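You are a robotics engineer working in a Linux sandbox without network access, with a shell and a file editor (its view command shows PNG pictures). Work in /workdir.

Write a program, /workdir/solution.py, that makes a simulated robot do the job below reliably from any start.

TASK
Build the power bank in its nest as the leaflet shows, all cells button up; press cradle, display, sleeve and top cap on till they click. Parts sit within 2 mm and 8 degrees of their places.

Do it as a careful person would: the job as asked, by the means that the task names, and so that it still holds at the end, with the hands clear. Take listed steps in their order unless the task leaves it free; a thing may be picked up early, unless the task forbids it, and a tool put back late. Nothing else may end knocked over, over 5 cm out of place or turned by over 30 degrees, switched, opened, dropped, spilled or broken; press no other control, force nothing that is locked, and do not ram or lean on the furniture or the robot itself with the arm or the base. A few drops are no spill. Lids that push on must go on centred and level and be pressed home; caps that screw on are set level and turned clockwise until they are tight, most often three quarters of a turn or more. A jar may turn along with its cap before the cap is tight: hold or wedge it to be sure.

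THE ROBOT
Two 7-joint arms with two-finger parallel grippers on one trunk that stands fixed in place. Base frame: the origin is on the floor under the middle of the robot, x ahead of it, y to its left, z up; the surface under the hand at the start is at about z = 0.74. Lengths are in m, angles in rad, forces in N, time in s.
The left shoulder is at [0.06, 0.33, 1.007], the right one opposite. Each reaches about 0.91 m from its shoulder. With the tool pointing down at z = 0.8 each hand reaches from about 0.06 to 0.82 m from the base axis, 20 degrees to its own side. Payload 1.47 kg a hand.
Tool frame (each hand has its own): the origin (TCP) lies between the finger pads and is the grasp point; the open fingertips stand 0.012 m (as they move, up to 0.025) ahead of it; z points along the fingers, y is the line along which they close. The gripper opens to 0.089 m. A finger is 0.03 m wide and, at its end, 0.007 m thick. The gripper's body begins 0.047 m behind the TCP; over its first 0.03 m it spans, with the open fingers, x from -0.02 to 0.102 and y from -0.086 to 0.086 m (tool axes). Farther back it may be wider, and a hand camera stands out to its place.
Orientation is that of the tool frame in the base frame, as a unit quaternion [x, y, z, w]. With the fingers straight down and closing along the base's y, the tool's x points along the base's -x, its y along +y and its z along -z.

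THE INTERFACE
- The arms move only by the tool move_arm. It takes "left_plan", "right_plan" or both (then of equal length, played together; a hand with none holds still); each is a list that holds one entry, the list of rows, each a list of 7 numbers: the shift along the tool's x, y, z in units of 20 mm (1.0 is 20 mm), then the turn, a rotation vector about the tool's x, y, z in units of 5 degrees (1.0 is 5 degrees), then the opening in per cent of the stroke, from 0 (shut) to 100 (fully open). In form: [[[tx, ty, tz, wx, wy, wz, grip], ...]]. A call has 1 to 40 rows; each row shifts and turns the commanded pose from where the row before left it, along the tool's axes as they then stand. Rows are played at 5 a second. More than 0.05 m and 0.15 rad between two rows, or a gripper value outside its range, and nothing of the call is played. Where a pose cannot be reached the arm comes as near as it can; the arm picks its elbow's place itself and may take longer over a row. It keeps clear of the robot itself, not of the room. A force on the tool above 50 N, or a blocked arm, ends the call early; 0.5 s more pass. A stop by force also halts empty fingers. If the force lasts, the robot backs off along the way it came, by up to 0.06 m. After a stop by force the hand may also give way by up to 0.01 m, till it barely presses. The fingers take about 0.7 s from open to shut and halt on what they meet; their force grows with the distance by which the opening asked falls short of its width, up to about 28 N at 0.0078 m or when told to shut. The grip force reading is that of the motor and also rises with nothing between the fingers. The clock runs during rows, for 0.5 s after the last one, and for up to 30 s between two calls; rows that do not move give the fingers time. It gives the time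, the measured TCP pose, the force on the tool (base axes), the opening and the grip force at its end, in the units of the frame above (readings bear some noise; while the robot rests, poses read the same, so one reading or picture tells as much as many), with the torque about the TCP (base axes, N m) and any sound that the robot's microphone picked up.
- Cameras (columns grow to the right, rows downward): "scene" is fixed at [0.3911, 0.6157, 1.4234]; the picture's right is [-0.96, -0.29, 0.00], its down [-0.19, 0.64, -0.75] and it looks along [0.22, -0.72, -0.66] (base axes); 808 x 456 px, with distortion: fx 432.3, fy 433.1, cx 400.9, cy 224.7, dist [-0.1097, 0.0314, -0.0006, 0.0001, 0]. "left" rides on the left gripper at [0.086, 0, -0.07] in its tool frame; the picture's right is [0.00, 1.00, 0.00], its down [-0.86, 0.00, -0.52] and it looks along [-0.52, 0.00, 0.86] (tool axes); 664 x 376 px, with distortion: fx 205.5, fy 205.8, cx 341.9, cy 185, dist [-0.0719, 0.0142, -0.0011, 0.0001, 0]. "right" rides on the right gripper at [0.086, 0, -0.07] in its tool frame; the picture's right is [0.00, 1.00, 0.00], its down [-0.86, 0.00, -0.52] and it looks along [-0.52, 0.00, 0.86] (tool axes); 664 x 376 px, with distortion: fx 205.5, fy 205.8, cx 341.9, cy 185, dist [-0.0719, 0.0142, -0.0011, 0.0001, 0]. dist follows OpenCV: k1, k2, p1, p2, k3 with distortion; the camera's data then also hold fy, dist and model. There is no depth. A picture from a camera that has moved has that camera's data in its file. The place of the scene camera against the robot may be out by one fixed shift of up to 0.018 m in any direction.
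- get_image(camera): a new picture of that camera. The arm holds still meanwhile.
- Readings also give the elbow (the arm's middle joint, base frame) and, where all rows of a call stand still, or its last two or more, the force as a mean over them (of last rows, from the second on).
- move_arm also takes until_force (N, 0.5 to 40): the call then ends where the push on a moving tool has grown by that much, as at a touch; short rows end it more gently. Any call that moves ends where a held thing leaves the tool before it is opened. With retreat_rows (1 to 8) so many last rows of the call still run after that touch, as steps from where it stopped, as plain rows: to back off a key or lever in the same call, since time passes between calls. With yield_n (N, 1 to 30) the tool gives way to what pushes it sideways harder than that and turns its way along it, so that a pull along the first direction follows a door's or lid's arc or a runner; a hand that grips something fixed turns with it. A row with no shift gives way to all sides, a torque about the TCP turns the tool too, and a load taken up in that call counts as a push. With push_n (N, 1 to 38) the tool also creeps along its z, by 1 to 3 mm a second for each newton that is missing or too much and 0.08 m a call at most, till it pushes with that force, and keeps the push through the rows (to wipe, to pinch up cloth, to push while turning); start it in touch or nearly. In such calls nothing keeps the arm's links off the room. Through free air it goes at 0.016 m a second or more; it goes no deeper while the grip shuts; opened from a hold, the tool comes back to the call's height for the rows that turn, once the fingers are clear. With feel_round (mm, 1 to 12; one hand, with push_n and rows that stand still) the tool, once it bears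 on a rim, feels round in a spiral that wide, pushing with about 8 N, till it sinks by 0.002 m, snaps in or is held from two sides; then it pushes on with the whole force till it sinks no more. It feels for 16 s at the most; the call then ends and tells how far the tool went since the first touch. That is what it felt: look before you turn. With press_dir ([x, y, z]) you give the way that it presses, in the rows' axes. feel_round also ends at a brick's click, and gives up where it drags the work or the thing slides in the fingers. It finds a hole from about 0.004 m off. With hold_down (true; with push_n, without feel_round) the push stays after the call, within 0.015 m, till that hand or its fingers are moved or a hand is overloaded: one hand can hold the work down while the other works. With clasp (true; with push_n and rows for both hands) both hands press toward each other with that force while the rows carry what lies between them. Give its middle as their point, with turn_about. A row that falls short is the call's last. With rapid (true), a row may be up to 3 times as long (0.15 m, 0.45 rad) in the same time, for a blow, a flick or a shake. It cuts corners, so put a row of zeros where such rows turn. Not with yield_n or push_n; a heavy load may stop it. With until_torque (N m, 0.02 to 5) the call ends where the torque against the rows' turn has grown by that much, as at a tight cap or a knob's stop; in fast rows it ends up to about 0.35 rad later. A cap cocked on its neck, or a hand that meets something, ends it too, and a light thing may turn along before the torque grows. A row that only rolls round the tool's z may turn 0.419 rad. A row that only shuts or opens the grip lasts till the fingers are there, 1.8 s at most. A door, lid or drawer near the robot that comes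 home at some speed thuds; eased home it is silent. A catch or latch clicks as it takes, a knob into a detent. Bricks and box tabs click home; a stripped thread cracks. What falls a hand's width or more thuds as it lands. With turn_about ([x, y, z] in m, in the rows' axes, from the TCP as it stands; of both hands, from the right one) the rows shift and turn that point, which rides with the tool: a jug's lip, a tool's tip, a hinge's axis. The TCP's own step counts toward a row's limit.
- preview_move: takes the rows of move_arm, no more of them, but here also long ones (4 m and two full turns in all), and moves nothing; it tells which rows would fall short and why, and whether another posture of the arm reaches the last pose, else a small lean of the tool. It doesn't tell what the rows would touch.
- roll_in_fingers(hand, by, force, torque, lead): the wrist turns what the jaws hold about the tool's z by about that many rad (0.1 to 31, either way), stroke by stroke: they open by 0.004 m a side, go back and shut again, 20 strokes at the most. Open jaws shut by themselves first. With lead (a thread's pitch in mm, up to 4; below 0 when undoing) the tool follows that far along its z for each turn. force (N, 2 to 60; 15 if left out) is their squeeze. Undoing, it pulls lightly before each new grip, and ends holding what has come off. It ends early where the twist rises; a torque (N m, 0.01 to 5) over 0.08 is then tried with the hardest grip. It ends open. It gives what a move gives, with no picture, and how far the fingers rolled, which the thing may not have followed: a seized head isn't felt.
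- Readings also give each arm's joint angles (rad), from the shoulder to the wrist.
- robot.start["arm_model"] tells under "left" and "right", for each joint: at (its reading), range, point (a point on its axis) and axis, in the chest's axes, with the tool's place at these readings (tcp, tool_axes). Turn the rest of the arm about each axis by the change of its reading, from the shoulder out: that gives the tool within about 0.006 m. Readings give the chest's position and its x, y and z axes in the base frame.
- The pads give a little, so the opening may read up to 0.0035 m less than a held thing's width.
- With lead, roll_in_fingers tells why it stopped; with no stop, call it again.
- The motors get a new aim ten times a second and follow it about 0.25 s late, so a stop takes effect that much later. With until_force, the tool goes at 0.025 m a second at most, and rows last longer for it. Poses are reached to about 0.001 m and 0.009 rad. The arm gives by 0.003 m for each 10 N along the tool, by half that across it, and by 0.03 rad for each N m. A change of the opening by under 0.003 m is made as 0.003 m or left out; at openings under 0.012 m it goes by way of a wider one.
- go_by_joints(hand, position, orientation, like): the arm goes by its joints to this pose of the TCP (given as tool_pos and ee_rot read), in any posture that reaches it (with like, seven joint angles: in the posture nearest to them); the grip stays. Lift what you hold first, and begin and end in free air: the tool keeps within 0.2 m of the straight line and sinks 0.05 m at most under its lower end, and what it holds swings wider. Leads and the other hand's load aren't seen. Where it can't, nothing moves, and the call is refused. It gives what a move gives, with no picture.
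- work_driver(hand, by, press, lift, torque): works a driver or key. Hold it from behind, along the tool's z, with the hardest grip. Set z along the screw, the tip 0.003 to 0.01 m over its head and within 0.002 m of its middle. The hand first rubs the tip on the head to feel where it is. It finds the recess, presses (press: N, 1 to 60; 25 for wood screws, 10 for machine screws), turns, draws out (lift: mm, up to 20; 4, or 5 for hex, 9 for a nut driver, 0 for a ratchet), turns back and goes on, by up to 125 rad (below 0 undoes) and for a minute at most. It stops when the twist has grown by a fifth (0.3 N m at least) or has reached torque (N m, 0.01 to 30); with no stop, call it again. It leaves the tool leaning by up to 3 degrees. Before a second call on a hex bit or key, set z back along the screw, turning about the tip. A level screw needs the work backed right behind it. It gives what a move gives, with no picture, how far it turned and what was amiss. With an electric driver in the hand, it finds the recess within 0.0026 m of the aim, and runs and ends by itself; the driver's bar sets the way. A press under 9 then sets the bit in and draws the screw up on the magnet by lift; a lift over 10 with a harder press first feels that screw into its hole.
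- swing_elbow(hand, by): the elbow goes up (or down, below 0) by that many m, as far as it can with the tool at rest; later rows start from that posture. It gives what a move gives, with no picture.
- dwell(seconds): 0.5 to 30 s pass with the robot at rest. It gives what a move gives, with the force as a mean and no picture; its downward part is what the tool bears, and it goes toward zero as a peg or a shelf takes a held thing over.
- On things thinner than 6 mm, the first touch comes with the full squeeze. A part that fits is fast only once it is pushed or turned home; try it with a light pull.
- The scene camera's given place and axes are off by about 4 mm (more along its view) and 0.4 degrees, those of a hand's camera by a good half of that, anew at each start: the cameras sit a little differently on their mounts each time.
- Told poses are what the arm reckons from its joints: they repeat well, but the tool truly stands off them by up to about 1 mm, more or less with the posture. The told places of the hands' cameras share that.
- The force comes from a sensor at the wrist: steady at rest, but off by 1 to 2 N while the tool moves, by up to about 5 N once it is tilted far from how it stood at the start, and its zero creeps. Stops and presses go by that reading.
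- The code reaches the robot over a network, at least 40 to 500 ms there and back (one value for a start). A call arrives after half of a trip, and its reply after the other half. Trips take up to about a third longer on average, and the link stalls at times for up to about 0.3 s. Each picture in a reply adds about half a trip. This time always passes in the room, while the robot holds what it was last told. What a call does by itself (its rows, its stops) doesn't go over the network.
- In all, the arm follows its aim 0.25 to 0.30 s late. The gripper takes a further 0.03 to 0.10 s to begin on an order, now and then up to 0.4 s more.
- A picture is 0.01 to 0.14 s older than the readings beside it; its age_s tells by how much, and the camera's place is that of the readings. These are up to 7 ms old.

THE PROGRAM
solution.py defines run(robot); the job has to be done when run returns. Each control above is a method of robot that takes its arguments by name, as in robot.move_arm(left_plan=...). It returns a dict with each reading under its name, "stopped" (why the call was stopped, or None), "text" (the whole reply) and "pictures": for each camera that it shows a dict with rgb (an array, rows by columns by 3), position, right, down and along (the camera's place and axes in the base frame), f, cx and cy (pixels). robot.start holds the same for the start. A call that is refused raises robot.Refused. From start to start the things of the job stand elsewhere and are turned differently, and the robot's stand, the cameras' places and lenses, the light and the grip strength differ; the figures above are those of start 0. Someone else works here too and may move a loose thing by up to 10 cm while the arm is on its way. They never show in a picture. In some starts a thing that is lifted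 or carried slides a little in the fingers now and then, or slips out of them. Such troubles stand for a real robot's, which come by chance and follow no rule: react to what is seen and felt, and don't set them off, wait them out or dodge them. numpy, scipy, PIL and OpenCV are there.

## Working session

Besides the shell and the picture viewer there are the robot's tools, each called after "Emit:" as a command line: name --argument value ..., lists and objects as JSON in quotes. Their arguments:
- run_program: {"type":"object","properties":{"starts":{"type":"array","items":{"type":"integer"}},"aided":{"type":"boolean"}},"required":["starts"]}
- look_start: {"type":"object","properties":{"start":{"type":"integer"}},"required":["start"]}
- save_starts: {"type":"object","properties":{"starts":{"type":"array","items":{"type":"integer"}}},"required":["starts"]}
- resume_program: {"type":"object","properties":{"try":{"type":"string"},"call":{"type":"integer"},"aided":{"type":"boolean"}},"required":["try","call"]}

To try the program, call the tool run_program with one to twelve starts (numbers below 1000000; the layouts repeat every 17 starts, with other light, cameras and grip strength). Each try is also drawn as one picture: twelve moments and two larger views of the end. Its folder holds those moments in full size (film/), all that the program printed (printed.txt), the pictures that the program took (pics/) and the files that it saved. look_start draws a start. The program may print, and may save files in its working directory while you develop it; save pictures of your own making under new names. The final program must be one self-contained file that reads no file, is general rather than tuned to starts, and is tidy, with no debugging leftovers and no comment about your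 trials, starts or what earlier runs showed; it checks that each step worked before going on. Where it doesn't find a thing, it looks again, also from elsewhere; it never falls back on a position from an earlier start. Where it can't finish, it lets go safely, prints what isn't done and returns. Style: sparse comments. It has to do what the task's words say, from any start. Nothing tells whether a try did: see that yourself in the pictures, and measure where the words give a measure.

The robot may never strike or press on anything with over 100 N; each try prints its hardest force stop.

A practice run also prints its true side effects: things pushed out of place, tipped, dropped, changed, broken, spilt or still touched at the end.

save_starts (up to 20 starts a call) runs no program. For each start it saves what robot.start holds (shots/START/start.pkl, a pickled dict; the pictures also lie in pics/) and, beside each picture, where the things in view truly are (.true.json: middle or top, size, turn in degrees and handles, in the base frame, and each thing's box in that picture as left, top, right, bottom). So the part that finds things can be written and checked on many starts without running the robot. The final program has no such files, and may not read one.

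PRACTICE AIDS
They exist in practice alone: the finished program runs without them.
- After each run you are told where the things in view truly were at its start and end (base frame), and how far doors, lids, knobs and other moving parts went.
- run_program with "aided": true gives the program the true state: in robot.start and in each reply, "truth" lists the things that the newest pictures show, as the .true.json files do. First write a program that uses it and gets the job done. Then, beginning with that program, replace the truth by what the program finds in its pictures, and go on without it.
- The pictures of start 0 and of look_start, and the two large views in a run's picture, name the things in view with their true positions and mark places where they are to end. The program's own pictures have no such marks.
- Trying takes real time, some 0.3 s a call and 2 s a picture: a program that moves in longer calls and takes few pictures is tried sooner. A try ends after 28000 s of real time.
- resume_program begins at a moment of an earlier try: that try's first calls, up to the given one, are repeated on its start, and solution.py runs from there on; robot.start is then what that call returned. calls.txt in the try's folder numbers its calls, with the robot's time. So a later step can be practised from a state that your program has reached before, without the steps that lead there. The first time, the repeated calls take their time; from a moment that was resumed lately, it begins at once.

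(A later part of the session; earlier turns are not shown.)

```bash
cd /workdir && head -310 src/h_build.py
```

```text
# ---------------------------------------------------------------- the job

# In mm: the place in the frame of the support, the heights above it at which the part meets a rim, the height under
# which it is surely in, and the height from which it may be let slide home.
Step = collections.namedtuple('Step', 'kind support place rims seated drop')
STEPS = [Step(PLATE, BASE, (0, 0, 9.8), (3.5,), 3.05, 2.8),
         Step(CRADLE, BASE, (0, 0, 9.8), (4,), 2.4, 0),
         *[Step(CELL, BASE, (x, y, 12.6), (65, 25), 19, 15) for x, y in SITES],
         Step(SPACER, BASE, (0, 0, 68.8), (9,), 2, 0),
         *[Step(BAR, SPACER, (0, y, 8.8), (11, 2), 1, 0) for y in (PITCH / 2, -PITCH / 2)],
         Step(BOARD, SPACER, (0, 0, 16.7), (3,), 1.4, 0),
         Step(DISPLAY, BOARD, (6, 0, 1.7), (2.5,), 2.2, 0),
         Step(BUTTON, BOARD, (28.9, 0, 1.7), (2.5,), 1.1, 0),
         Step(SLEEVE, SPACER, (0, 0, -59), (79, 28), 4, 0),
         Step(CAP, SPACER, (0, 0, 19), (4,), 3, 0)]
CLICKING = (CRADLE, DISPLAY, SLEEVE, CAP)
# Places (x, y to the hand's own side) and pitches from which each hand looks over the table, in two rounds.
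OUTLOOKS = (((0.42, 0.3, -10), (0.66, 0.3, -15), (0.66, 0.1, -15), (0.42, 0.1, -10)),
            ((0.34, 0.22, 0), (0.52, 0.38, -10), (0.68, 0.2, -25), (0.54, 0.18, -10), (0.54, 0.02, -10)))


class Builder:
    def __init__(self, robot):
        self.arms = [Arm(robot, 'left'), Arm(robot, 'right')]
        self.bench, self.nest, self.handled, self.stack, self.parked = None, None, None, [], set()

    @property
    def clicked(self):
        return any(arm.clicks for arm in self.arms)

    def loose(self, kind):
        return [thing for thing in self.bench.all(kind) if thing not in self.stack]

    def seat(self, step):
        support, = (thing for thing in self.stack if thing.kind is step.support)
        return support.T @ pose(np.multiply(step.place, MM))

    # ---- moving about

    def clear_of_all(self, arm, tool):
        points = gripper_corners(tool, 0.0)
        if arm.load:
            points = np.r_[points, apply(tool @ arm.held, arm.load.kind.shape.corners)]
        ceiling = self.bench.ceiling(arm.load) if self.stack else 0.83
        return raised(tool, max(0, ceiling - points[:, 2].min()))

    def travel(self, arm, tool, jaws=None):
        """Goes over everything to this pose, or to as far above it as is safe."""
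        self.park(self.arms[arm is self.arms[0]])
        self.parked.discard(arm)
        self.fly(arm, tool, jaws)

    def park(self, arm):
        if arm not in self.parked:
            self.fly(arm, downward((0.27, 0.42 * arm.side, 1.02), 100 * arm.side), None)
            self.parked.add(arm)

    def fly(self, arm, tool, jaws):
        start, end = self.clear_of_all(arm, arm.aim), self.clear_of_all(arm, tool)
        near = norm(rotvec(inv(start) @ end)) < 0.3 and norm(end[:3, 3] - start[:3, 3]) < 0.12
        if near and arm.sure and abs(arm.joints[2]) < 0.15:
            return arm.go(start, start, end, jaws=jaws)
        joints, first, sag = arm.chain.solve(end, 0.015), arm.chain.solve(start, 0.015), 0
        if joints is None:
            raise Trouble('a pose is out of reach')
        if first is not None:
            way = [arm.chain.forward(first + share * (joints - first))[0] for share in np.linspace(0, 1, 9)]
            sag = max(0, max(self.clear_of_all(arm, T)[2, 3] - T[2, 3] for T in way) - 0.005)
        if start[2, 3] + sag > arm.aim[2, 3] + 0.003:
            arm.go(raised(start, sag))
        arm.by_joints(raised(end, sag), joints)
        arm.go(end, jaws=jaws)

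    def hover(self, arm, tool, point, distance, jaws=None):
        """Goes to a pose turned like the tool from which the camera looks steeply down on the point."""
        for slant, height in ((0.35, 1), (0.7, 1), (1.0, 1), (1.0, 0.8), (0.0, 1), (0.0, 0.8)):
            ray = unit(slant * (tool @ CAMERA)[:3, 2] + (1 - slant) * tool[:3, 2])
            view = pose(point - height * distance * ray - (tool @ CAMERA)[:3, 3]) @ tool
            view[:3, 3] += ray / min(ray[2], -0.6) * (self.clear_of_all(arm, view)[2, 3] - view[2, 3])
            view = self.clear_of_all(arm, view)
            leaflet = apply(self.bench.leaflet.T, dots(LEAFLET))
            if arm.chain.solve(view) is not None and clearance(view, STROKE, leaflet) > 0.015 and self.bench.has_room_for(view):
                return self.travel(arm, view, jaws)
        self.travel(arm, tool, jaws)

    # ---- looking

    def survey(self, outlooks):
        pictures = {}
        for arm in sorted(self.arms, key=lambda arm: arm in self.parked):
            for x, y, pitch in outlooks:
                self.travel(arm, downward((x, y * arm.side, 0.92), 180, pitch), None if arm.jaws == STROKE else STROKE)
                pictures[arm.look()] = arm
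        return pictures

    def calibrate(self, arm, pictures, nest_views=()):
        """Finds how the camera sits on its mount, from the open fingers and from opposite views of the nest."""
        fingers = []
        for picture in pictures:
            whole, picture.hand = picture.hand, apply(picture.tool, Shape(linkage_faces(picture.opening)).quads)
            match = fit(Shape(finger_faces(picture.opening)), picture.tool, [picture], (4, 4, 4, 0.3, 0.3, 0.3))
            fingers.append(offsets(CAMERA @ inv(picture.frame) @ match.T))
            picture.hand = whole
        fingers = twist(np.median(fingers, 0) * UNITS)
        seen = [CAMERA @ inv(picture.frame) @ self.observe(self.nest, [picture], (3, 3, 3, 1, 1, 1)).T
                for picture in nest_views]

        def misfit(x):
            error = twist(x * UNITS)
            nests = [picture.tool @ error @ T for picture, T in zip(nest_views, seen)]
            return np.concatenate([x / (3, 3, 3, 0.2, 0.2, 0.2),
                                   offsets(error @ fingers) / (0.12, 0.04, 0.15, 0.12, 0.3, 0.1),
                                   *(offsets(inv(a) @ b) / (0.15, 0.15, 1, 0.4, 0.4, 1)
                                     for a, b in zip(nests, nests[1:]))])

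        arm.mount = twist(least_squares(misfit, np.zeros(6)).x * UNITS) @ CAMERA
        log('calibrate', arm.hand, offsets(arm.mount @ inv(CAMERA)), quiet=True)
        for picture in (*pictures, *nest_views):
            picture.frame = picture.tool @ arm.mount

    def get_ready(self):
        """Calibrates the cameras and finds the nest and all the parts."""
        for arm in self.arms:
            arm.raise_elbow()
        pictures = self.survey(OUTLOOKS[0])
        own = {arm: [picture for picture in pictures if pictures[picture] is arm] for arm in self.arms}
        for arm in self.arms:
            self.calibrate(arm, own[arm])
        pictures = list(pictures)
        self.bench = Bench(pictures)
        for kind in KINDS:
            self.bench.search(kind, pictures)
        self.find_missing(pictures[:], {})
        if NEST in self.bench.missing():
            raise Trouble('the nest is not to be seen')
        self.nest, = self.bench.all(NEST)
        self.nest.T = self.nest.T @ spin('z', 180 * (self.nest.T[1, 0] > 0))
        for i, arm in enumerate(sorted(self.arms, key=lambda arm: arm in self.parked)):
            views = []
            for yaw in (90, 270):
                self.travel(arm, arm.chain.within_reach(downward(self.nest.T[:3, 3] + 0.11 * UP, yaw) @ shift(-0.05)))
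                views.append(arm.look())
            self.calibrate(arm, own[arm], views)
            seen = levelled(self.observe(self.nest, views, (3, 3, 3, 0, 0, 1)).T)
            log('nest', arm.hand, seen[:3, 3] / MM, round(yaw_of(seen), 2))
            self.nest.T = self.nest.T if i else seen
            arm.rebase(self.nest.T[:3, 3] - seen[:3, 3])
        self.bench.table = self.nest.T[2, 3] - MAT
        for thing in self.bench.things:
            thing.T = self.bench.settled(thing.kind, thing.T)
        self.bench.stands = [Thing(STANDS[kind], thing.T) for kind in STANDS for thing in self.bench.all(kind)]
        self.stack = [Thing(BASE, self.nest.T)]
        self.bench.things += self.stack
        self.bench.at_first = [Thing(thing.kind, thing.T) for thing in self.bench.things]

    def hunt(self, kind, pictures, hunches):
        """Looks from two sides at the likeliest place for a missing thing; tells whether it is there."""
        guess, bench = self.bench.likeliest(kind, pictures, hunches), self.bench
        if not guess:
            return False
        arm = self.arms[int(guess.middle[1] < 0)]
        point = np.clip(guess.top + 0.06 * UP, (0.3, -0.4, 0), (bench.leaflet.T[0, 3] - 0.04, 0.4, 1))
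        for yaw in (90, 270):
            self.travel(arm, arm.chain.within_reach(self.clear_of_all(arm, downward(point, yaw))), STROKE)
            pictures.append(arm.look())
        match = bench.examine(kind, [guess.T], bench.views(pictures), tumbled=True)
        level = bench.grounded(kind, match.T)
        thing = Thing(kind, level if norm(offsets(inv(level) @ match.T)) < 1.8 else match.T)
        thing.take_after(hunches)
        found = match.score > kind.good - 0.08 and not bench.is_taken(thing)
        log('HUNT', kind.name, found, round(float(match.score), 2), guess.middle / MM, round(tilt_of(guess.T)), thing.middle / MM, round(tilt_of(thing.T), 1))
        (bench.things if found else bench.decoys).append(thing if found else guess)
        return found

    def find_missing(self, pictures, hunches):
        for tries in range(3):
            if tries == 1 and self.bench.missing():
                pictures += self.survey(OUTLOOKS[1])
            for kind in self.bench.missing():
                while kind in self.bench.missing() and self.hunt(kind, pictures, hunches.get(kind, [])):
                    pass

    def review(self, step):
        """Empties the hands and finds the loose things anew."""
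        self.put_aside()
        pictures, bench, hunches = list(self.survey(OUTLOOKS[0])), self.bench, collections.defaultdict(list)
        loose = [thing for thing in bench.things if thing not in (self.nest, *self.stack)]
        bench.things = [self.nest, *self.stack]
        views = bench.views(pictures)
        for thing in loose:
            if not thing.lost and thing is not self.handled:
                bench.confirm(thing, views)
        for thing in [thing for thing in loose if thing not in bench.things]:
            hunches[thing.kind] += [thing.T, bench.grounded(thing.kind, thing.T)]
        if step.kind in bench.missing():
            seated = Thing(step.kind, self.seat(step))
            seated.take_after(hunches[step.kind])
            bench.confirm(seated, views)
            hunches[step.kind].append(raised(seated.T, step.rims[-1] * MM))
        self.find_missing(pictures, hunches)

    def observe(self, thing, pictures, leeway, starts=(), pivot=None):
        near = [other for other in self.bench.things if other is not thing and norm(other.middle - thing.middle) < 0.16]
        starts = starts or [thing.T]
        matches = [fit(thing.kind.shape, T, pictures, leeway, cover=quads_of(near), pivot=pivot) for T in starts]
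        for match, T in zip(matches, starts):
            match.T = match.T @ spin('z', 0 if thing.kind.period else -yaw_of(inv(T) @ match.T))
            match.score -= 0.02 * (T is not starts[0]) + 0.1 * any(2 * match.contrast < m.contrast for m in matches)
        return best_of(matches)

    def sight(self, thing, grasp):
        """Looks closely at a loose thing; gives the pictures if it lies as the grasp was planned for."""
        arm, kind, before = grasp.arm, thing.kind, thing.T
        self.hover(arm, thing.T @ grasp.hold, thing.top, 0.12, grasp.opening)
        pictures, flat = [arm.look()], self.bench.lies_flat(kind, thing.T)
        if not flat or tilt_of(arm.aim) < 150:
            self.travel(arm, thing.T @ grasp.hold)
            pictures.append(arm.look())
        starts = [thing.T] + [kind.turned(thing.T, turn) for turn in LOOK_ALIKES.get(kind, ())]
        match = self.observe(thing, pictures, (4, 4, 0.2, 0, 0, 5) if flat else (4, 4, 2, 6, 6, 6), starts)
        if match.score < 0.8 * kind.good:
            starts = [shift(x, y) @ T for x, y in circle(0, 0, 0.007, 5) for T in starts]
            match = best_of([match, self.observe(thing, pictures, (4, 4, 1, 4, 4, 10), starts)])
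        log('sight', kind.name, round(float(match.score), 2), offsets(inv(before) @ match.T), apply(match.T, kind.shape.middle) / MM, tilt_of(match.T).round(1), len(pictures))
        doubted = sum(norm(decoy.middle - thing.middle) < 0.008 for decoy in self.bench.decoys)
        if match.score < (0.7 - 0.15 * doubted) * kind.good:
            self.bench.decoys.append(thing)
            raise Trouble(f'the {kind.name} is not where it was seen')
        thing.T, thing.score = self.bench.settled(kind, match.T) if flat else levelled(match.T), match.score
        change = offsets(inv(before @ grasp.hold) @ thing.T @ grasp.hold)
        return pictures if norm(change[:3]) < 6 and norm(change[3:]) < 10 else None

    def check_ends(self, thing, match):
        if match.reversed:
            thing.turn_over()
            for arm in self.arms:
                if arm.load is thing:
                    arm.take(thing, inv(arm.T) @ thing.T)
            raise Trouble(f'the {thing.kind.name} is the other way round')

    def check_load(self, arm, picture):
        """Corrects the pose of what the hand holds, which may have slid down or swung in the fingers."""
        thing, tool = arm.load, picture.tool
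        plumb = spin('y', np.degrees(np.arctan2(-tool[2, 0], -tool[2, 2])))
        thing.T, pads = tool @ arm.held, tool @ shift(z=tip_ahead(arm.opening) - 4 * MM) @ plumb
        matches = []
        for sink, swing in itertools.product((0, 0.5, 4.5, 9), (0.6, 8)):
            start = pads @ shift(z=sink * MM) @ inv(pads) @ thing.T
            match = self.observe(thing, [picture], (0.5, 0.25, 5 if sink else 0.15, 1, swing, 0.3), [start], pads)
            risen = (inv(pads) @ match.T @ inv(tool @ arm.taken) @ pads)[2, 3] < -0.5 * MM
            match.score -= 0.025 * (swing > 1) + (1 if risen else 0.022 + 0.007 * sink) * (sink > 0)
            matches.append(match)
        log('in hand', thing.kind.name, np.array([m.score for m in matches]), (['', 'SWUNG'] + 3 * ['SLID', 'SLIDSWUNG'])[matches.index(best_of(matches))], offsets(inv(pads) @ best_of(matches).T @ inv(thing.T) @ pads))
        thing.T = best_of(matches).T
        arm.held = inv(tool) @ thing.T

    def track(self, step, pictures):
        """Corrects where the step's support stands, with all that is on it."""
        upper = self.stack[[thing.kind for thing in self.stack].index(step.support):]
        T = upper[0].T
        others = [thing for thing in self.bench.things if thing not in upper and norm(thing.middle - T[:3, 3]) < 0.25]
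        match = fit(merged(upper, T), T, pictures, (2, 2, 0.2, 0, 0, 1), cover=quads_of(others), rounds=6)
        log('track', step.support.name, round(float(match.score), 2), offsets(inv(T) @ match.T)[[0, 1, 2, 5]], offsets(inv(self.nest.T) @ match.T)[[0, 1, 5]])
        if match.score < 0.15 or norm((match.T - self.nest.T)[:2, 3]) > 4 * MM:
            raise Trouble(f'the {step.support.name} is not to be seen in the nest')
        correction = shift(*match.T[:2, 3], T[2, 3]) @ spin('z', yaw_of(match.T)) @ inv(T)
        for thing in upper:
            thing.T = correction @ thing.T

    def inspect(self, arm, step, thing):
        """Looks at a part that was let go, if need be from above too; tells whether it is in its place."""
        pictures, top, left = [], shift(z=thing.kind.size[2]), thing.T
        for heights in ((0,), (0, 4, 10, 16, 22)):
            thing.T = self.seat(step)
            if pictures:
                self.hover(arm, arm.aim, thing.top, 0.13)
            pictures.append(arm.look())
            if thing.kind is not CAP:
                self.track(step, pictures)
            seat = self.seat(step)
            starts = [raised(seat, h * MM) for h in heights] + [left] * (len(pictures) > 1)
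            match = self.observe(thing, pictures, (1, 1, 1.5, 3, 3, 3), starts)
            thing.T, error = match.T, offsets(inv(seat @ top) @ match.T @ top)
            thing.score = self.bench.novelty(thing, pictures) * (not match.reversed)
            log('inspect', thing.kind.name, round(float(match.score), 2), error, round(thing.score, 2))
            low = -1.8 < error[2] < (2.3 if thing.kind is BOARD else min(step.seated, 1.8))
            if low and max(norm(error[:2]), norm(error[3:]) / 3) < 1.8 and thing.score > thing.kind.good / 4:
                return True
        self.check_ends(thing, match)
        if thing.score < thing.kind.good / 4:
            raise Trouble(f'the {thing.kind.name} is not to be seen in its place')
        return False

    # ---- handling

    def grip(self, thing, grasp):
        """Shuts the jaws if they have got round the thing; tells whether they hold it."""
        arm, tool = grasp.arm, thing.T @ grasp.hold
        if norm(offsets(inv(tool) @ arm.T)[[0, 2]]) > 2:
            log('NOT REACHED', offsets(inv(tool) @ arm.T)[:3], arm.force)
            return False
        arm.move(jaws=grasp.width - 0.009)
        log('gripped', round(arm.opening / MM, 1), offsets(inv(tool) @ arm.T)[:3], arm.force)
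        if abs(arm.opening - grasp.width) > 1.3 * MM + 0.01 * grasp.width:
            return False
        miss = offsets(inv(tool) @ arm.T) * (1, 0, 1, 0, 1, 0)
        arm.take(thing, inv(grasp.hold @ twist(miss * UNITS)))
        return True
```

```bash
cd /workdir && tail -n +311 src/h_build.py
```

```text
    def pick(self, thing, grasp, pictures):
        """Takes hold of a thing and lifts it a little; tells whether it came free."""
        arm, kind = grasp.arm, thing.kind
        away = backed_off(thing.T @ grasp.hold, grasp.opening, kind, thing.T)
        above = self.clear_of_all(arm, away)
        arm.go(above, above, away)
        last = arm.look()
        match = self.observe(thing, [last], (2, 2, 0.2, 0.5, 0.5, 3))
        log('last look', round(float(match.score), 2), offsets(inv(thing.T) @ match.T))
        if norm(apply(match.T, kind.shape.middle) - thing.middle) > 1.2 * MM:
            both = self.observe(thing, [*pictures, last], (2, 2, 2, 3, 3, 3))
            log('BOTH', round(float(both.score), 2), offsets(inv(thing.T) @ both.T))
            if both.score > 0.4 * (thing.score + max(match.score, 0.7 * thing.score)):
                thing.T, match = both.T, both
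                arm.go(away := backed_off(thing.T @ grasp.hold, grasp.opening, kind, thing.T))
        if match.score < 0.45 * thing.score or norm(apply(match.T, kind.shape.middle) - thing.middle) > 3 * MM:
            raise Trouble(f'the {kind.name} has moved')
        if match.reversed:
            thing.turn_over()
            return False
        tool = thing.T @ grasp.hold
        if arm.move(tool, stride=0.004, until_force=5):
            arm.trim(tool[2, 3])
        if not self.grip(thing, grasp):
            self.bench.failed.append(tool)
            arm.go(away, jaws=grasp.opening)
            raise Trouble(f'the {kind.name} was missed')
        if arm.force[2] > 2.5 or arm.move(raised(arm.aim, 0.008), stride=0.004, until_force=5 + 2 * thing.stuck):
            return True
        log('STUCK', arm.force)
        thing.stuck += 1
        arm.move(tool)
        self.release(arm, grasp.opening - grasp.width)
        return False

    def release(self, arm, gap):
        thing, arm.load = arm.load, None
        thing.T = arm.T @ arm.held
        away = backed_off(arm.aim, arm.opening + gap, thing.kind, thing.T)
        arm.go(away, self.clear_of_all(arm, away), jaws=arm.opening + gap, stride=0.02)

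    def set_down(self, arm, goal):
        thing = arm.load
        self.travel(arm, goal @ inv(arm.held))
        self.check_load(arm, arm.look())
        tool = goal @ inv(arm.held)
        arm.go(self.clear_of_all(arm, tool), raised(tool, 0.015))
        arm.move(raised(tool, -0.004), stride=1.2 * MM, until_force=2)
        log('set down', offsets(inv(tool) @ arm.T)[:3], arm.force)
        self.release(arm, 0.011)
        thing.T = goal

    def hand_over(self, first, second):
        """Passes a thing from one hand to the other."""
        giver, taker, thing = first.arm, second.arm, first.arm.load
        self.travel(giver, first.goal @ inv(giver.held))
        self.check_load(giver, giver.look())
        self.parked.discard(taker)
        self.fly(taker, thing.T @ second.hold @ STANDOFF, second.opening)
        pictures, pads = [], giver.T @ shift(z=tip_ahead(giver.opening) - 4 * MM)
        for back in (0.05, 0):
            pictures.append(taker.look())
            pictures[-1].hand = np.concatenate([pictures[-1].hand, hand_quads(giver.T, giver.opening)])
            match = self.observe(thing, pictures, (2, 1.5, 2, 1.5, 4, 1.5), pivot=pads)
            log('offered', round(float(match.score), 2), offsets(inv(thing.T @ second.hold) @ match.T @ second.hold), taker.force)
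            if match.score > 0.5 * thing.kind.good:
                thing.T = match.T
            tool = thing.T @ second.hold
            if back:
                self.check_ends(thing, match)
                taker.go(tool @ shift(z=-back))
        taken = taker.move(tool, stride=0.004, until_force=5) and self.grip(thing, second)
        log('taken', taken, taker.stopped, taker.force)
        empty = giver if taken else taker
        empty.load = None
        empty.go(empty.aim @ shift(z=-0.09), jaws=(first if taken else second).opening, stride=0.015)
        if not taken:
            raise Trouble(f'the {thing.kind.name} was missed')
        match = self.observe(thing, [taker.look()], (0.7, 0.25, 0.7, 1, 2, 0.5), [taker.T @ taker.held], taker.T)
        log('received', round(float(match.score), 2), offsets(inv(taker.T) @ match.T @ inv(taker.held)))
        taker.take(thing, inv(taker.T) @ match.T)

    def put_aside(self):
        for arm in [arm for arm in self.arms if arm.load]:
            planner, hold = Planner(self.bench, [arm], arm.load, arm.T @ arm.held), inv(arm.held)
            hanging = (arm.T if tilt_of(arm.T) > 125 else spin('y', 180)) @ arm.held
            places = planner.free_stands() + planner.free_places(levelled(pose(R=hanging[:3, :3]), 60))
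            costs = [min(planner.strain(arm, T, hold), 100) + 20 * (i >= len(planner.free_stands()))
                     + min(planner.crowding(raised(T, 4 * MM), hold, arm.width + 0.006, MM), 50)
                     for i, T in enumerate(places)]
            self.set_down(arm, places[np.argmin(costs)])

    def lower(self, arm, step, home):
        """Lowers the part to its place, feeling for the way at a rim; tells how many mm it stayed above it."""
        def height(T):
            return (T[2, 3] - home[2, 3]) / MM

        points, end = Planner(self.bench, self.arms, arm.load).points, -4
        if step.kind is CELL:
            end = next((h for h in range(2, step.drop)
                        if clearance(raised(home, h * MM), arm.opening + 0.004, points) > 1.5 * MM), step.drop)
        for _ in step.rims:
            heights = [height(arm.aim)]
            while heights[-1] > end:
                near = any(-4 < heights[-1] - rim < 5 for rim in (*step.rims, 0))
                heights.append(max(end, heights[-1] - (1.3 if near else 4.5)))
            arm.move(*(raised(home, h * MM) for h in heights), until_force=3)
            log('lower', (arm.T[:3, 3] - home[:3, 3]) / MM, arm.force)
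            before = height(arm.T)
            if before < step.seated or self.clicked and step.kind in CLICKING:
                break
            arm.feel()
            log('FEEL', (arm.T[:3, 3] - home[:3, 3]) / MM, arm.force, arm.stopped[28:70])
            if height(arm.T) < step.seated + 0.3 or height(arm.T) > before - 1.5:
                break
            home = raised(arm.aim, -height(arm.aim) * MM)
        return height(arm.T)

    def insert(self, arm, step, turn):
        """Brings the held part into its place, or so near to it that it can be pressed in."""
        def home():
            return self.seat(step) @ turn @ inv(arm.held)

        kind, start = step.kind, (step.rims[0] + 4) * MM
        for tries, (x, y) in enumerate([(0, 0)] + circle(0, 0, 0.8 * MM, 3)):
            top = np.r_[self.seat(step)[:2, 3], max(thing.top[2] for thing in self.stack)]
            self.hover(arm, home(), top, 0.14)
            picture = arm.look()
            self.check_load(arm, picture)
            self.track(step, [picture])
            above = self.clear_of_all(arm, raised(home(), start))
            arm.go(above, above, raised(home(), start))
            if kind is not CAP:
                self.check_load(arm, arm.look())
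            aim = shift(x, y) @ home()
            height = self.lower(arm, step, aim)
            astray = norm((arm.T - aim)[:2, 3]) > 3 * MM and kind not in (CELL, BAR, SLEEVE)
            if height < (4 if kind is BAR else step.seated + (2 if tries == 3 else 0.3)) and not astray:
                if kind in CLICKING and kind is not CAP and height < step.seated + 0.3 and not self.clicked:
                    arm.push(19 if kind is SLEEVE else 36, aim[2, 3] - 3 * MM)
                return
            arm.go(raised(arm.aim, 3 * MM), raised(aim, (height + 3) * MM), raised(aim, start), stride=0.004)
        raise Trouble(f'the {kind.name} does not go in')

    def across(self, arm, point):
        """The pose at this point that has the fingers down and closing across the power bank."""
        return downward(point, yaw_of(self.stack[-1].T) + 90 + 90 * arm.side)

    def press(self, arm, step, thing):
        """Presses a part home with the fingertips, rubbing it in if it lies on a rim; tells whether it got there."""
        kind = step.kind
        height = {PLATE: 0.0031, SPACER: 0.0104}.get(kind, kind.size[2])
        tool = self.across(arm, np.r_[thing.top[:2], self.seat(step)[2, 3] + height + tip_ahead(0)])
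        self.travel(arm, tool, 0.0)
        arm.move(raised(tool, -0.004), stride=2 * MM, until_force=3)
        log('TOUCH', (arm.T[:3, 3] - tool[:3, 3]) / MM, arm.force)

        def gap():
            return (arm.T[2, 3] - tool[2, 3]) / MM

        if (step.seated + 0.3 if kind in CLICKING else 1.3) < gap() < step.rims[-1] + 2:
            arm.feel()
            log('RUB', (arm.T[:3, 3] - tool[:3, 3]) / MM, arm.force, arm.stopped[28:70])
        if kind in CLICKING:
            if -1.5 < gap() < step.seated + 1 and not self.clicked:
                arm.push(38, tool[2, 3] - 3 * MM)
            return self.clicked
        if kind in (CELL, SPACER) and 1.3 < gap() < step.seated + 3:
            arm.push(20, tool[2, 3])
        return abs(gap()) < 1.3

    def press_sleeve(self, arm, step, sleeve):
        """Presses with the roots of the fingers. The sleeve latches only one way up and looks the same both ways,
        so without a click it is drawn off again as a thing that stands on its head."""
        sleeve.T = self.seat(step)
        tool = self.across(arm, sleeve.top - 0.038 * UP)
        self.travel(arm, tool, 0.058)
        arm.go(tool, stride=0.005, until_force=5)
        arm.move(jaws=0.038)
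        gripped = abs(arm.opening - SLEEVE.size[1]) < 3.5 * MM
        if gripped:
            arm.push(38, tool[2, 3] - 6 * MM)
        arm.go(tool, raised(tool, 0.041), jaws=0.054, stride=0.012)
        if gripped and not self.clicked:
            arm.move(jaws=0.038)
            log('REGRIP', round(arm.opening / MM, 1), arm.force)
            sleeve.turn_over()
            arm.take(sleeve, inv(arm.T) @ sleeve.T)
        arm.go(raised(tool, 0.126), stride=0.004 if arm.load else 0.02)
        return self.clicked

    # ---- the steps

    def route(self, step, thing):
        """The grasps that bring a part to its place or else to a better place, and whether it is the former."""
        goals = [self.seat(step) @ spin('z', yaw) for yaw in range(0, 360, step.kind.period or 45)]
        planner, drop = Planner(self.bench, self.arms, thing), step.drop * MM
        if any(arm.load for arm in self.arms):
            return planner.relay(goals, drop), True
        direct = planner.best(goals, drop) if tilt_of(thing.T) < 50 else []
        if cost_of(direct) < 10:
            return direct, True
        places = planner.free_stands() or planner.free_places(np.eye(4))
        detour = planner.best(places)
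        then = detour and Planner(self.bench, self.arms, thing, detour[0].goal).best(goals, drop)
        if direct and cost_of(direct) < cost_of(then) + 6:
            return direct, True
        if then and (direct or cost_of(detour) < 22):
            return detour, False
        long = step.kind in (CELL, SLEEVE)
        relay = planner.relay(goals, drop) if long else planner.relay(places[:24:2] if places[4:] else places)
        if cost_of(relay) < cost_of(detour) + cost_of(then):
            return relay, long
        return detour or planner.shuffle(), False

    def plan(self, step):
        """The handiest part for this step, with its route."""
        def awkward(thing):
            distance = norm((thing.middle - self.nest.middle)[:2])
            return thing.stuck, distance < 0.04 and tilt_of(thing.T) < 5, tilt_of(thing.T) > 20 and distance > 0.07, distance

        for thing in sorted(self.loose(step.kind), key=awkward):
            grasps, direct = self.route(step, thing)
            if grasps:
                return thing, grasps, direct
        raise Trouble(f'the {step.kind.name} ' + ('cannot be taken hold of' if self.loose(step.kind) else 'is not to be seen'))

    def finish(self, arm, step, thing):
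        """Checks a part that was let go at its place and presses it if need be; tells whether it is home."""
        kind = step.kind
        seen = (kind not in CLICKING or kind is CAP and not self.clicked) and self.inspect(arm, step, thing)
        done, seat = self.clicked if kind in CLICKING else seen, self.seat(step)
        error = offsets(inv(seat) @ thing.T) * (1, 1, 0, 0, 0, 1) * (done and kind in (PLATE, SPACER, BAR, BOARD))
        centred = norm(thing.middle[:2] - seat[:2, 3]) < (2.2 if kind is CAP else 3.5) * MM
        if not done and centred and kind not in (BOARD, BUTTON):
            done = (self.press_sleeve if kind is SLEEVE else self.press)(arm, step, thing)
        if done:
            thing.T = seat @ twist(error * UNITS)
            self.stack.append(thing)
        return done

    def advance(self, step):
        """One go at a step; tells whether the part is in its place by now."""
        for thing in self.loose(step.kind):
            error = inv(self.seat(step)) @ thing.T
            askew = max(tilt_of(error), abs(wrap(yaw_of(error), step.kind.period or 1)))
            if norm(error[:2, 3]) < 3.5 * MM and askew < 6 and error[2, 3] < (step.seated + 2) * MM:
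                arm = min(self.arms, key=lambda arm: arm in self.parked)
                self.hover(arm, self.across(arm, thing.top), thing.top, 0.13)
                if self.finish(arm, step, thing):
                    return True
        thing, grasps, direct = self.plan(step)
        self.handled, first, arm, goal = thing, grasps[0], grasps[-1].arm, grasps[-1].goal
        turn = inv(self.seat(step)) @ goal
        for grasp, T in zip(grasps, (thing.T, goal)): log('grasp', grasp.arm.hand, 'direct' if direct else 'STAGE', round(grasp.cost, 1), grasp.hold[:3, 3] / MM, round(180 - tilt_of(T @ grasp.hold)), round(grasp.width / MM))
        if not first.arm.load:
            pictures = self.sight(thing, first)
            if not pictures or not self.pick(thing, first, pictures):
                return False
        if len(grasps) > 1:
            self.hand_over(*grasps)
        if not direct:
            self.set_down(arm, goal)
            return False
        self.insert(arm, step, turn)
        self.release(arm, 0.004)
        done = self.finish(arm, step, thing)
        if not done and step.kind is not SLEEVE:
            raise Trouble(f'the {step.kind.name} is not home')
        return done

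    def build(self):
        """Works through the steps, looking over the table again after each mishap."""
        mishaps, goes, in_doubt = 0, 0, False
        while len(self.stack) <= len(STEPS) and mishaps < 8 and goes < 24:
            goes += 1
            try:
                if not self.stack:
                    self.get_ready()
                step = STEPS[len(self.stack) - 1]
                if in_doubt:
                    self.review(step)
                in_doubt = False
                log.save(self)
                if self.advance(step):
                    mishaps = goes = self.arms[0].clicks = self.arms[1].clicks = 0
            except Trouble as trouble:
                print(f'{trouble}; looking again')
                log('TROUBLE', trouble)
                mishaps, in_doubt = mishaps + 1, True


def run(robot):
    builder = Builder(robot)
    for action in (builder.build, builder.put_aside, *(functools.partial(builder.park, arm) for arm in builder.arms)):
        try:
            action()
        except Exception as error:
            log.trace()
            print(f'stopped: {error!r}')
    left = [step.kind.name for step in STEPS[max(len(builder.stack) - 1, 0):]]
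    print('not done: ' + ', '.join(left) if left else 'the power bank is built')
```

```bash
cd /workdir && cat dev/hdr.py dev/st.py dev/obs.py dev/mk.sh dev/lg.sh dev/exp6.py dev/exp7.py dev/sub.py; ls; ls runs 2>/dev/null | tail -20
```

```text
import sys, os, pickle, time, traceback
np.set_printoptions(precision=2, suppress=True, linewidth=250)
cv2.setNumThreads(1)
DEV = {}
class Rec:
    def __init__(s, robot):
        s._r = robot; s.start = robot.start; s.Refused = robot.Refused; s.n = 0; s.t = 0
        s.f = open('log.pkl', 'wb'); s._log('start', {}, robot.start)
    def _log(s, name, kw, r):
        d = {k: v for k, v in r.items() if k != 'pictures'}; s.t = r.get('t', s.t)
        d['pictures'] = {c: {k: v for k, v in p.items() if k != 'rgb'} for c, p in r.get('pictures', {}).items()}
        pickle.dump((s.n, name, kw, d), s.f); s.f.flush()
        for l in r.get('text', '').split('\n'):
            if 'heard' in l and name != 'start': log('   >>>', l)
    def __getattr__(s, name):
        def f(**kw):
            try: r = getattr(s._r, name)(**kw)
            except s.Refused as e: log('   >>> REFUSED', name, e); raise
            s.n += 1; s._log(name, kw, r); return r
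        return f
def log(*a, quiet=False):
    with open('quiet.txt' if quiet else 'dev.txt', 'a') as f: print('%4d %5.0f' % (DEV['r'].n, DEV['r'].t), *a, file=f)
    if a[0] == 'TROUBLE':
        DEV['troubles'] = DEV.get('troubles', 0) + 1
        if DEV['troubles'] >= DEV.get('max', 99): raise RuntimeError('enough')
def _save(b):
    ts = b.bench.things; d = lambda t: dict(vars(t), kind=t.kind.name)
    if not os.path.exists('first.pkl'): pickle.dump([dict(vars(p), light=np.round(255 * (p.light / 255) ** (1 / GAMMA)).astype(np.uint8)) for p in b.bench.first_pictures], open('first.pkl', 'wb'))
    pickle.dump(dict(call=DEV['r'].n, bench={k: v.T if k == 'leaflet' else [] if k == 'first_pictures' else [d(t) for t in v] if k in ('things', 'decoys', 'at_first') else [(next(q.name for q in STANDS if STANDS[q] is t.kind), t.T) for t in v] if k == 'stands' else v for k, v in vars(b.bench).items()}, stack=[ts.index(t) for t in b.stack],
        arms=[dict(bias=a.bias, mount=a.mount, aim=a.aim, jaws=a.jaws, chain=vars(a.chain)) for a in b.arms], parked=[a in b.parked for a in b.arms]), open('state%d.pkl' % DEV['r'].n, 'wb'))
    log('== STEP', len(b.stack) - 1, STEPS[len(b.stack) - 1].kind.name, 'cpu', round(time.process_time()))
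log.save = _save
log.trace = lambda: log(traceback.format_exc())
def restore(b, f):
    s = pickle.load(open(f, 'rb')); K = {k.name: k for k in (*KINDS, BASE)}
    def thing(d):
        t = Thing(K[d['kind']], d['T']); vars(t).update(dict(d, kind=t.kind)); return t
    b.bench = Bench.__new__(Bench); b.bench.failed = []; vars(b.bench).update(s['bench']); b.bench.leaflet = Thing(LEAFLET, b.bench.leaflet)
    b.bench.things, b.bench.decoys = [thing(d) for d in b.bench.things], [thing(d) for d in b.bench.decoys]
    b.bench.stands = [Thing(STANDS[K[x[0]]], x[1]) for x in b.bench.stands if isinstance(x, tuple)]
    folder = os.path.dirname(f); b.bench.first_pictures = []
    first = min((int(x[5:-4]), x) for x in os.listdir(folder) if x.startswith('state'))[1]
    b.bench.at_first = [thing(d) for d in s['bench'].get('at_first') or pickle.load(open(folder + '/' + first, 'rb'))['bench']['things']]
    for d in pickle.load(open(folder + '/first.pkl', 'rb')):
        p = Picture.__new__(Picture); vars(p).update(dict(d, light=255 * (d['light'].astype(np.float32) / 255) ** GAMMA)); b.bench.first_pictures.append(p)
    b.stack = [b.bench.things[i] for i in s['stack']]; b.nest, = b.bench.all(NEST)
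    for a, d, p in zip(b.arms, s['arms'], s['parked']):
        a.rebase(d['bias']); a.mount, a.aim, a.jaws = d['mount'], d['aim'], d['jaws']; vars(a.chain).update(d['chain'])
        if p: b.parked.add(a)
    DEV['r'].n = s['call']
_observe, _init, _run = Builder.observe, Builder.__init__, run
def observe(self, thing, pictures, *a, **k):
    m = _observe(self, thing, pictures, *a, **k); fr = sys._getframe(1)
    while fr.f_code.co_name.startswith('<'): fr = fr.f_back
    with open('obs.pkl', 'ab') as f: pickle.dump(dict(call=DEV['r'].n, kind=thing.kind.name, T0=thing.T, T=m.T, score=m.score, who=fr.f_code.co_name, mounts={a.hand: a.mount for a in self.arms}, others=[(t.kind.name, t.T) for t in self.bench.things if t is not thing]), f)
    return m
def init(self, robot):
    _init(self, robot)
    files = ['/workdir/runs/%s/state%s.pkl' % tuple(s.split(':')) for s in STATE]
    if STATE: restore(self, min(files, key=lambda f: sum(norm(a.T - d['aim']) for a, d in zip(self.arms, pickle.load(open(f, 'rb'))['arms']))))
Builder.observe, Builder.__init__ = observe, init
def run(robot):
    if 'arm_model' not in robot.start: robot.start['arm_model'] = pickle.load(open('/workdir/shots/0/start.pkl', 'rb'))['arm_model']
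    DEV['r'] = Rec.__new__(Rec); DEV['r'].__init__(robot)
    _run(DEV['r'])
    log('END cpu', round(time.process_time()))
import sys; sys.path.insert(0,'/workdir/dev')
from slips import *
class A:
    def __init__(s,h): s.hand=h; s.side=1 if h=='left' else -1; s.chain=Chain(pickle.load(open('/workdir/shots/0/start.pkl','rb')),h); s.load=None
arms=[A('left'),A('right')]
def state(n,s,i):
    d=pickle.load(open(rundir(n,s)+'/state%d.pkl'%i,'rb')); b=Bench.__new__(Bench); b.failed=[]; vars(b).update(d['bench']); b.leaflet=Thing(LEAFLET,b.leaflet)
    def thing(x):
        t=Thing(KN[x['kind']],x['T']); vars(t).update(dict(x,kind=t.kind)); return t
    b.things,b.decoys=[thing(x) for x in b.things],[thing(x) for x in b.decoys]
    b.at_first=[thing(x) for x in getattr(b,'at_first',[])]
    b.stands=[Thing(STANDS[KN[x[0]]],x[1]) for x in b.stands if isinstance(x,tuple)]
    B=Builder.__new__(Builder); B.arms,B.bench,B.stack,B.parked=arms,b,[b.things[k] for k in d['stack']],set(); B.nest,=b.all(NEST); B.handled=None
    for a,x in zip(arms,d['arms']): vars(a).update({k:v for k,v in x.items() if k!='chain'})
    return B
def desc(t): return '%s %s yaw %.0f tilt %.0f'%(t.kind.name,(t.middle/MM).round(1),yaw_of(t.T),tilt_of(t.T))
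@functools.cache
def allshots(n,s):
    d=rundir(n,s); L=read(d); fs=sorted(glob.glob(d+'/pics/*.png'),key=lambda f:int(os.path.basename(f).split('_')[0]))
    k=sum(1 for x in L if x[1]=='get_image'); fs=fs[len(fs)-k:]; out=[]; last=L[0][3]
    for c,name,kw,r in L:
        if name!='get_image': last=r
        else:
            h=kw['camera']; p=dict(r['pictures'][h],file=fs[len(out)]); out.append((c,h,p,toolof(last,h),dict(last,truth=r.get('truth',[]))))
    return out
@functools.cache
def mounts(n,s):
    M={}
    for l in open(rundir(n,s)+'/quiet.txt'):
        if 'calibrate' in l: M[l.split()[3]]=twist(np.array(l[l.index('[')+1:l.index(']')].split(),float)*UNITS)@CAMERA
    return M
def load(n,s,x):
    x[2]['rgb']=cv2.imread(x[2]['file'])[:,:,::-1]; p=rawpic(x,mounts(n,s)[x[1]]); del x[2]['rgb']; p.call,p.truth,p.file=x[0],x[4]['truth'],x[2]['file']; return p
def picat(n,s,c): return load(n,s,next(x for x in allshots(n,s) if x[0]==c))
def surveys(n,s):
    """lists of the calls of the first-round surveys"""
    c=[x[0] for x in allshots(n,s) if any(norm((x[3][0,3]-a,abs(x[3][1,3])-b))<.012 for a,b,_ in OUTLOOKS[0]) and x[3][2,3]>.91]
    return [c[i:i+8] for i in range(0,len(c)-7,8)]
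def truthof(ps):
    out=[]
    for p in ps:
        out+=[t for t in p.truth if not any(u['name']==t['name'] and norm(np.subtract(u['centre'],t['centre']))<.008 for u in out)]
    return out
import sys; sys.path.insert(0,'/workdir/dev')
from lib import *
KN={k.name:k for k in (*KINDS,BASE)}
def observations(n,s=None):
    """[(record, picture)] of a logged run"""
    d=rundir(n,s); S={x[0]:x for x in shots(n,s)}; out=[]
    with open(d+'/obs.pkl','rb') as f:
        while True:
            try: o=pickle.load(f)
            except EOFError: break
            if o['call'] in S and o['who']!='calibrate':
                x=S[o['call']]; o['hand']=x[1]; o['shot']=x; out.append(o)
    return out
def pic(o): return rawpic(o['shot'],o['mounts'][o['hand']])
def cover(o): return quads_of([Thing(KN[n],T) for n,T in o['others'] if norm(T[:3,3]-o['T'][:3,3])<0.16])
#!/bin/bash
# mk.sh ["run_startS:call ..."] [extra.py]
cd /workdir; cat src/*.py dev/hdr.py > solution.py
echo "STATE = '${1:-}'.split()" >> solution.py
[ -n "$2" ] && cat $2 >> solution.py
python3 -c "import solution" && rm -rf __pycache__
#!/bin/bash
# lg.sh run start
cat /workdir/runs/$(printf %03d $((10#$1)))_start$2/dev.txt | sed -E 's/^ *([0-9]+) +[0-9]+ /\1 /; s/the force on the tool changed by as much as was asked//; s/; the commanded pose[^[]*//; s/stopped in row//; s/\[ +/[/g; s/ +\]/]/g' | tr -s ' ' | cut -c1-${W:-150}
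def scramble(self, kinds):
    rng = np.random.default_rng(int(abs(self.nest.T[0, 3]) * 1e7) % 100000)
    done = []
    for kind in kinds:
        try:
            thing = [t for t in self.loose(kind) if t not in done and (tilt_of(t.T) < 20 or kind is SLEEVE)][0]; done.append(thing)
            P = Planner(self.bench, self.arms, thing)
            goals = [shift(*self.nest.T[:2, 3], 0.83) @ spin('z', a) @ pose(R=thing.T[:3, :3]) for a in range(0, 360, 90)]
            g, = P.best(goals); arm = g.arm
            pics = self.sight(thing, g) or self.sight(thing, g)
            if not pics or not self.pick(thing, g, pics): continue
            up = raised(self.clear_of_all(arm, arm.aim), rng.uniform(0, 0.03) + 0.05 * (kind is SLEEVE))
            if kind is SLEEVE:
                up = min((up @ spin('x', a * rng.uniform(30, 85)) for a in (-1, 1)), key=lambda T: arm.chain.solve(T) is None)
                if arm.chain.solve(up) is None: up = raised(arm.aim, 0.15) @ spin('y', 25)
            arm.go(self.clear_of_all(arm, arm.aim), up)
            way = (self.nest.T[:3, 3] - up[:3, 3]) * (1, 1, 0) * rng.uniform(0.0, 0.9) + rng.normal(0, 0.02, 3) * (1, 1, 0)
            end = pose(way) @ up @ twist(np.r_[0, 0, 0, rng.normal(0, 0.16, 3)])
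            n = max(5, int(norm(way) / 0.04) + 1); turn = rotvec(inv(up) @ end)
            poses = [pose(way * i / n) @ up @ twist(np.r_[0, 0, 0, turn * i / n]) for i in range(n + 1)]
            rows = [[*(s[:3, 3] / 0.02), *(rotvec(s) / np.radians(5)), 100 * min((arm.jaws if i < n - 3 else arm.width + 0.012) / STROKE, 1)] for i, s in enumerate(inv(a) @ b for a, b in zip(poses, poses[1:]))]
            thing.T, thing.lost, arm.load = raised(end @ arm.held, -0.11), True, None
            arm.read(arm.robot.move_arm(**{arm.hand + '_plan': [np.array(rows).tolist()]})); arm.aim = arm.T.copy() if arm.stopped else end; arm.jaws = min(arm.width + 0.012, STROKE)
            log('DROPPED', kind.name, thing.middle / MM)
        except Exception as e:
            log('skip', kind.name, repr(e))
            for a in self.arms:
                if a.load: a.load = None; a.move(jaws=STROKE)
def build(self):
    self.get_ready(); log.save(self)
    scramble(self, [PLATE, CRADLE, SPACER, BAR, BAR, BOARD, DISPLAY, BUTTON, CAP, CELL, CELL, CELL, SLEEVE])
    log.save(self)
    self.survey(OUTLOOKS[0]); self.survey(OUTLOOKS[1]); log.save(self)
    self.parked = set(self.arms)
Builder.build = build
def build(self):
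    arm = self.arms[0]; plate, = self.loose(PLATE); last = {}
    rd = arm.read
    def read(r): last.update(r); rd(r)
    arm.read = read
    for i, (press, squeeze) in enumerate(((2, 3), (2, 3.7), (2, 4.4), (2, 5.1), (2, 6), (2, 7), (15, 4.4), (15, 6))):
        holds_ = [ENDS @ downward((0, 0, 1.55 * MM + tip_ahead(0.0338)), yaw) for yaw in (0, 180)]
        hold = min(holds_, key=lambda h: (plate.T @ h)[0, 0])
        g = Grasp(0, arm, hold, 0.0291, 0.0338, None)
        if i % 2 == 0: self.sight(plate, g)
        tool = plate.T @ hold
        arm.go(raised(tool, 0.03), raised(tool, 0.005))
        arm.move(raised(tool, -0.004), stride=0.0007, until_force=1.5)
        log('touch', offsets(inv(tool) @ arm.T)[:3], arm.T[2, 3] / MM, arm.force, arm.opening)
        arm.play([arm.aim] * 8, push_n=press); log('pressed', offsets(inv(tool) @ arm.T)[:3], arm.force)
        arm.move(jaws=0.0291 - squeeze * MM); arm.move(arm.aim)
        log('shut', press, squeeze, offsets(inv(tool) @ arm.T)[:3], arm.force, arm.opening, last['left_grip_force'])
        arm.move(raised(tool, 0.008), stride=0.002); log('lifted', arm.force, arm.opening, last['left_grip_force'], arm.stopped)
        arm.look()
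        arm.move(raised(tool, 0.0005), stride=0.002); arm.move(raised(tool, 0.03), jaws=0.0338)
Builder.build = build
def sub(f,a,b,n=1):
    f='/workdir/'+f if '/' in f else __import__('glob').glob('/workdir/src/'+f+'_*.py')[0]
    s=open(f).read(); assert a in s,(f,a); open(f,'w').write(s.replace(a,b,n))
def between(f,a,b,new):
    f='/workdir/'+f if '/' in f else __import__('glob').glob('/workdir/src/'+f+'_*.py')[0]
    s=open(f).read(); i=s.index(a); j=s.index(b,i) if b else len(s); open(f,'w').write(s[:i]+new+s[j:])
dev
pics
runs
shots
solution.py
src
start0
032_start74
032_start75
032_start76
032_start77
032_start79
032_start80
033_start71
033_start75
033_start81
033_start82
033_start83
033_start84
033_start85
033_start86
033_start87
033_start88
033_start89
033_start90
034_start82
035_start82
```

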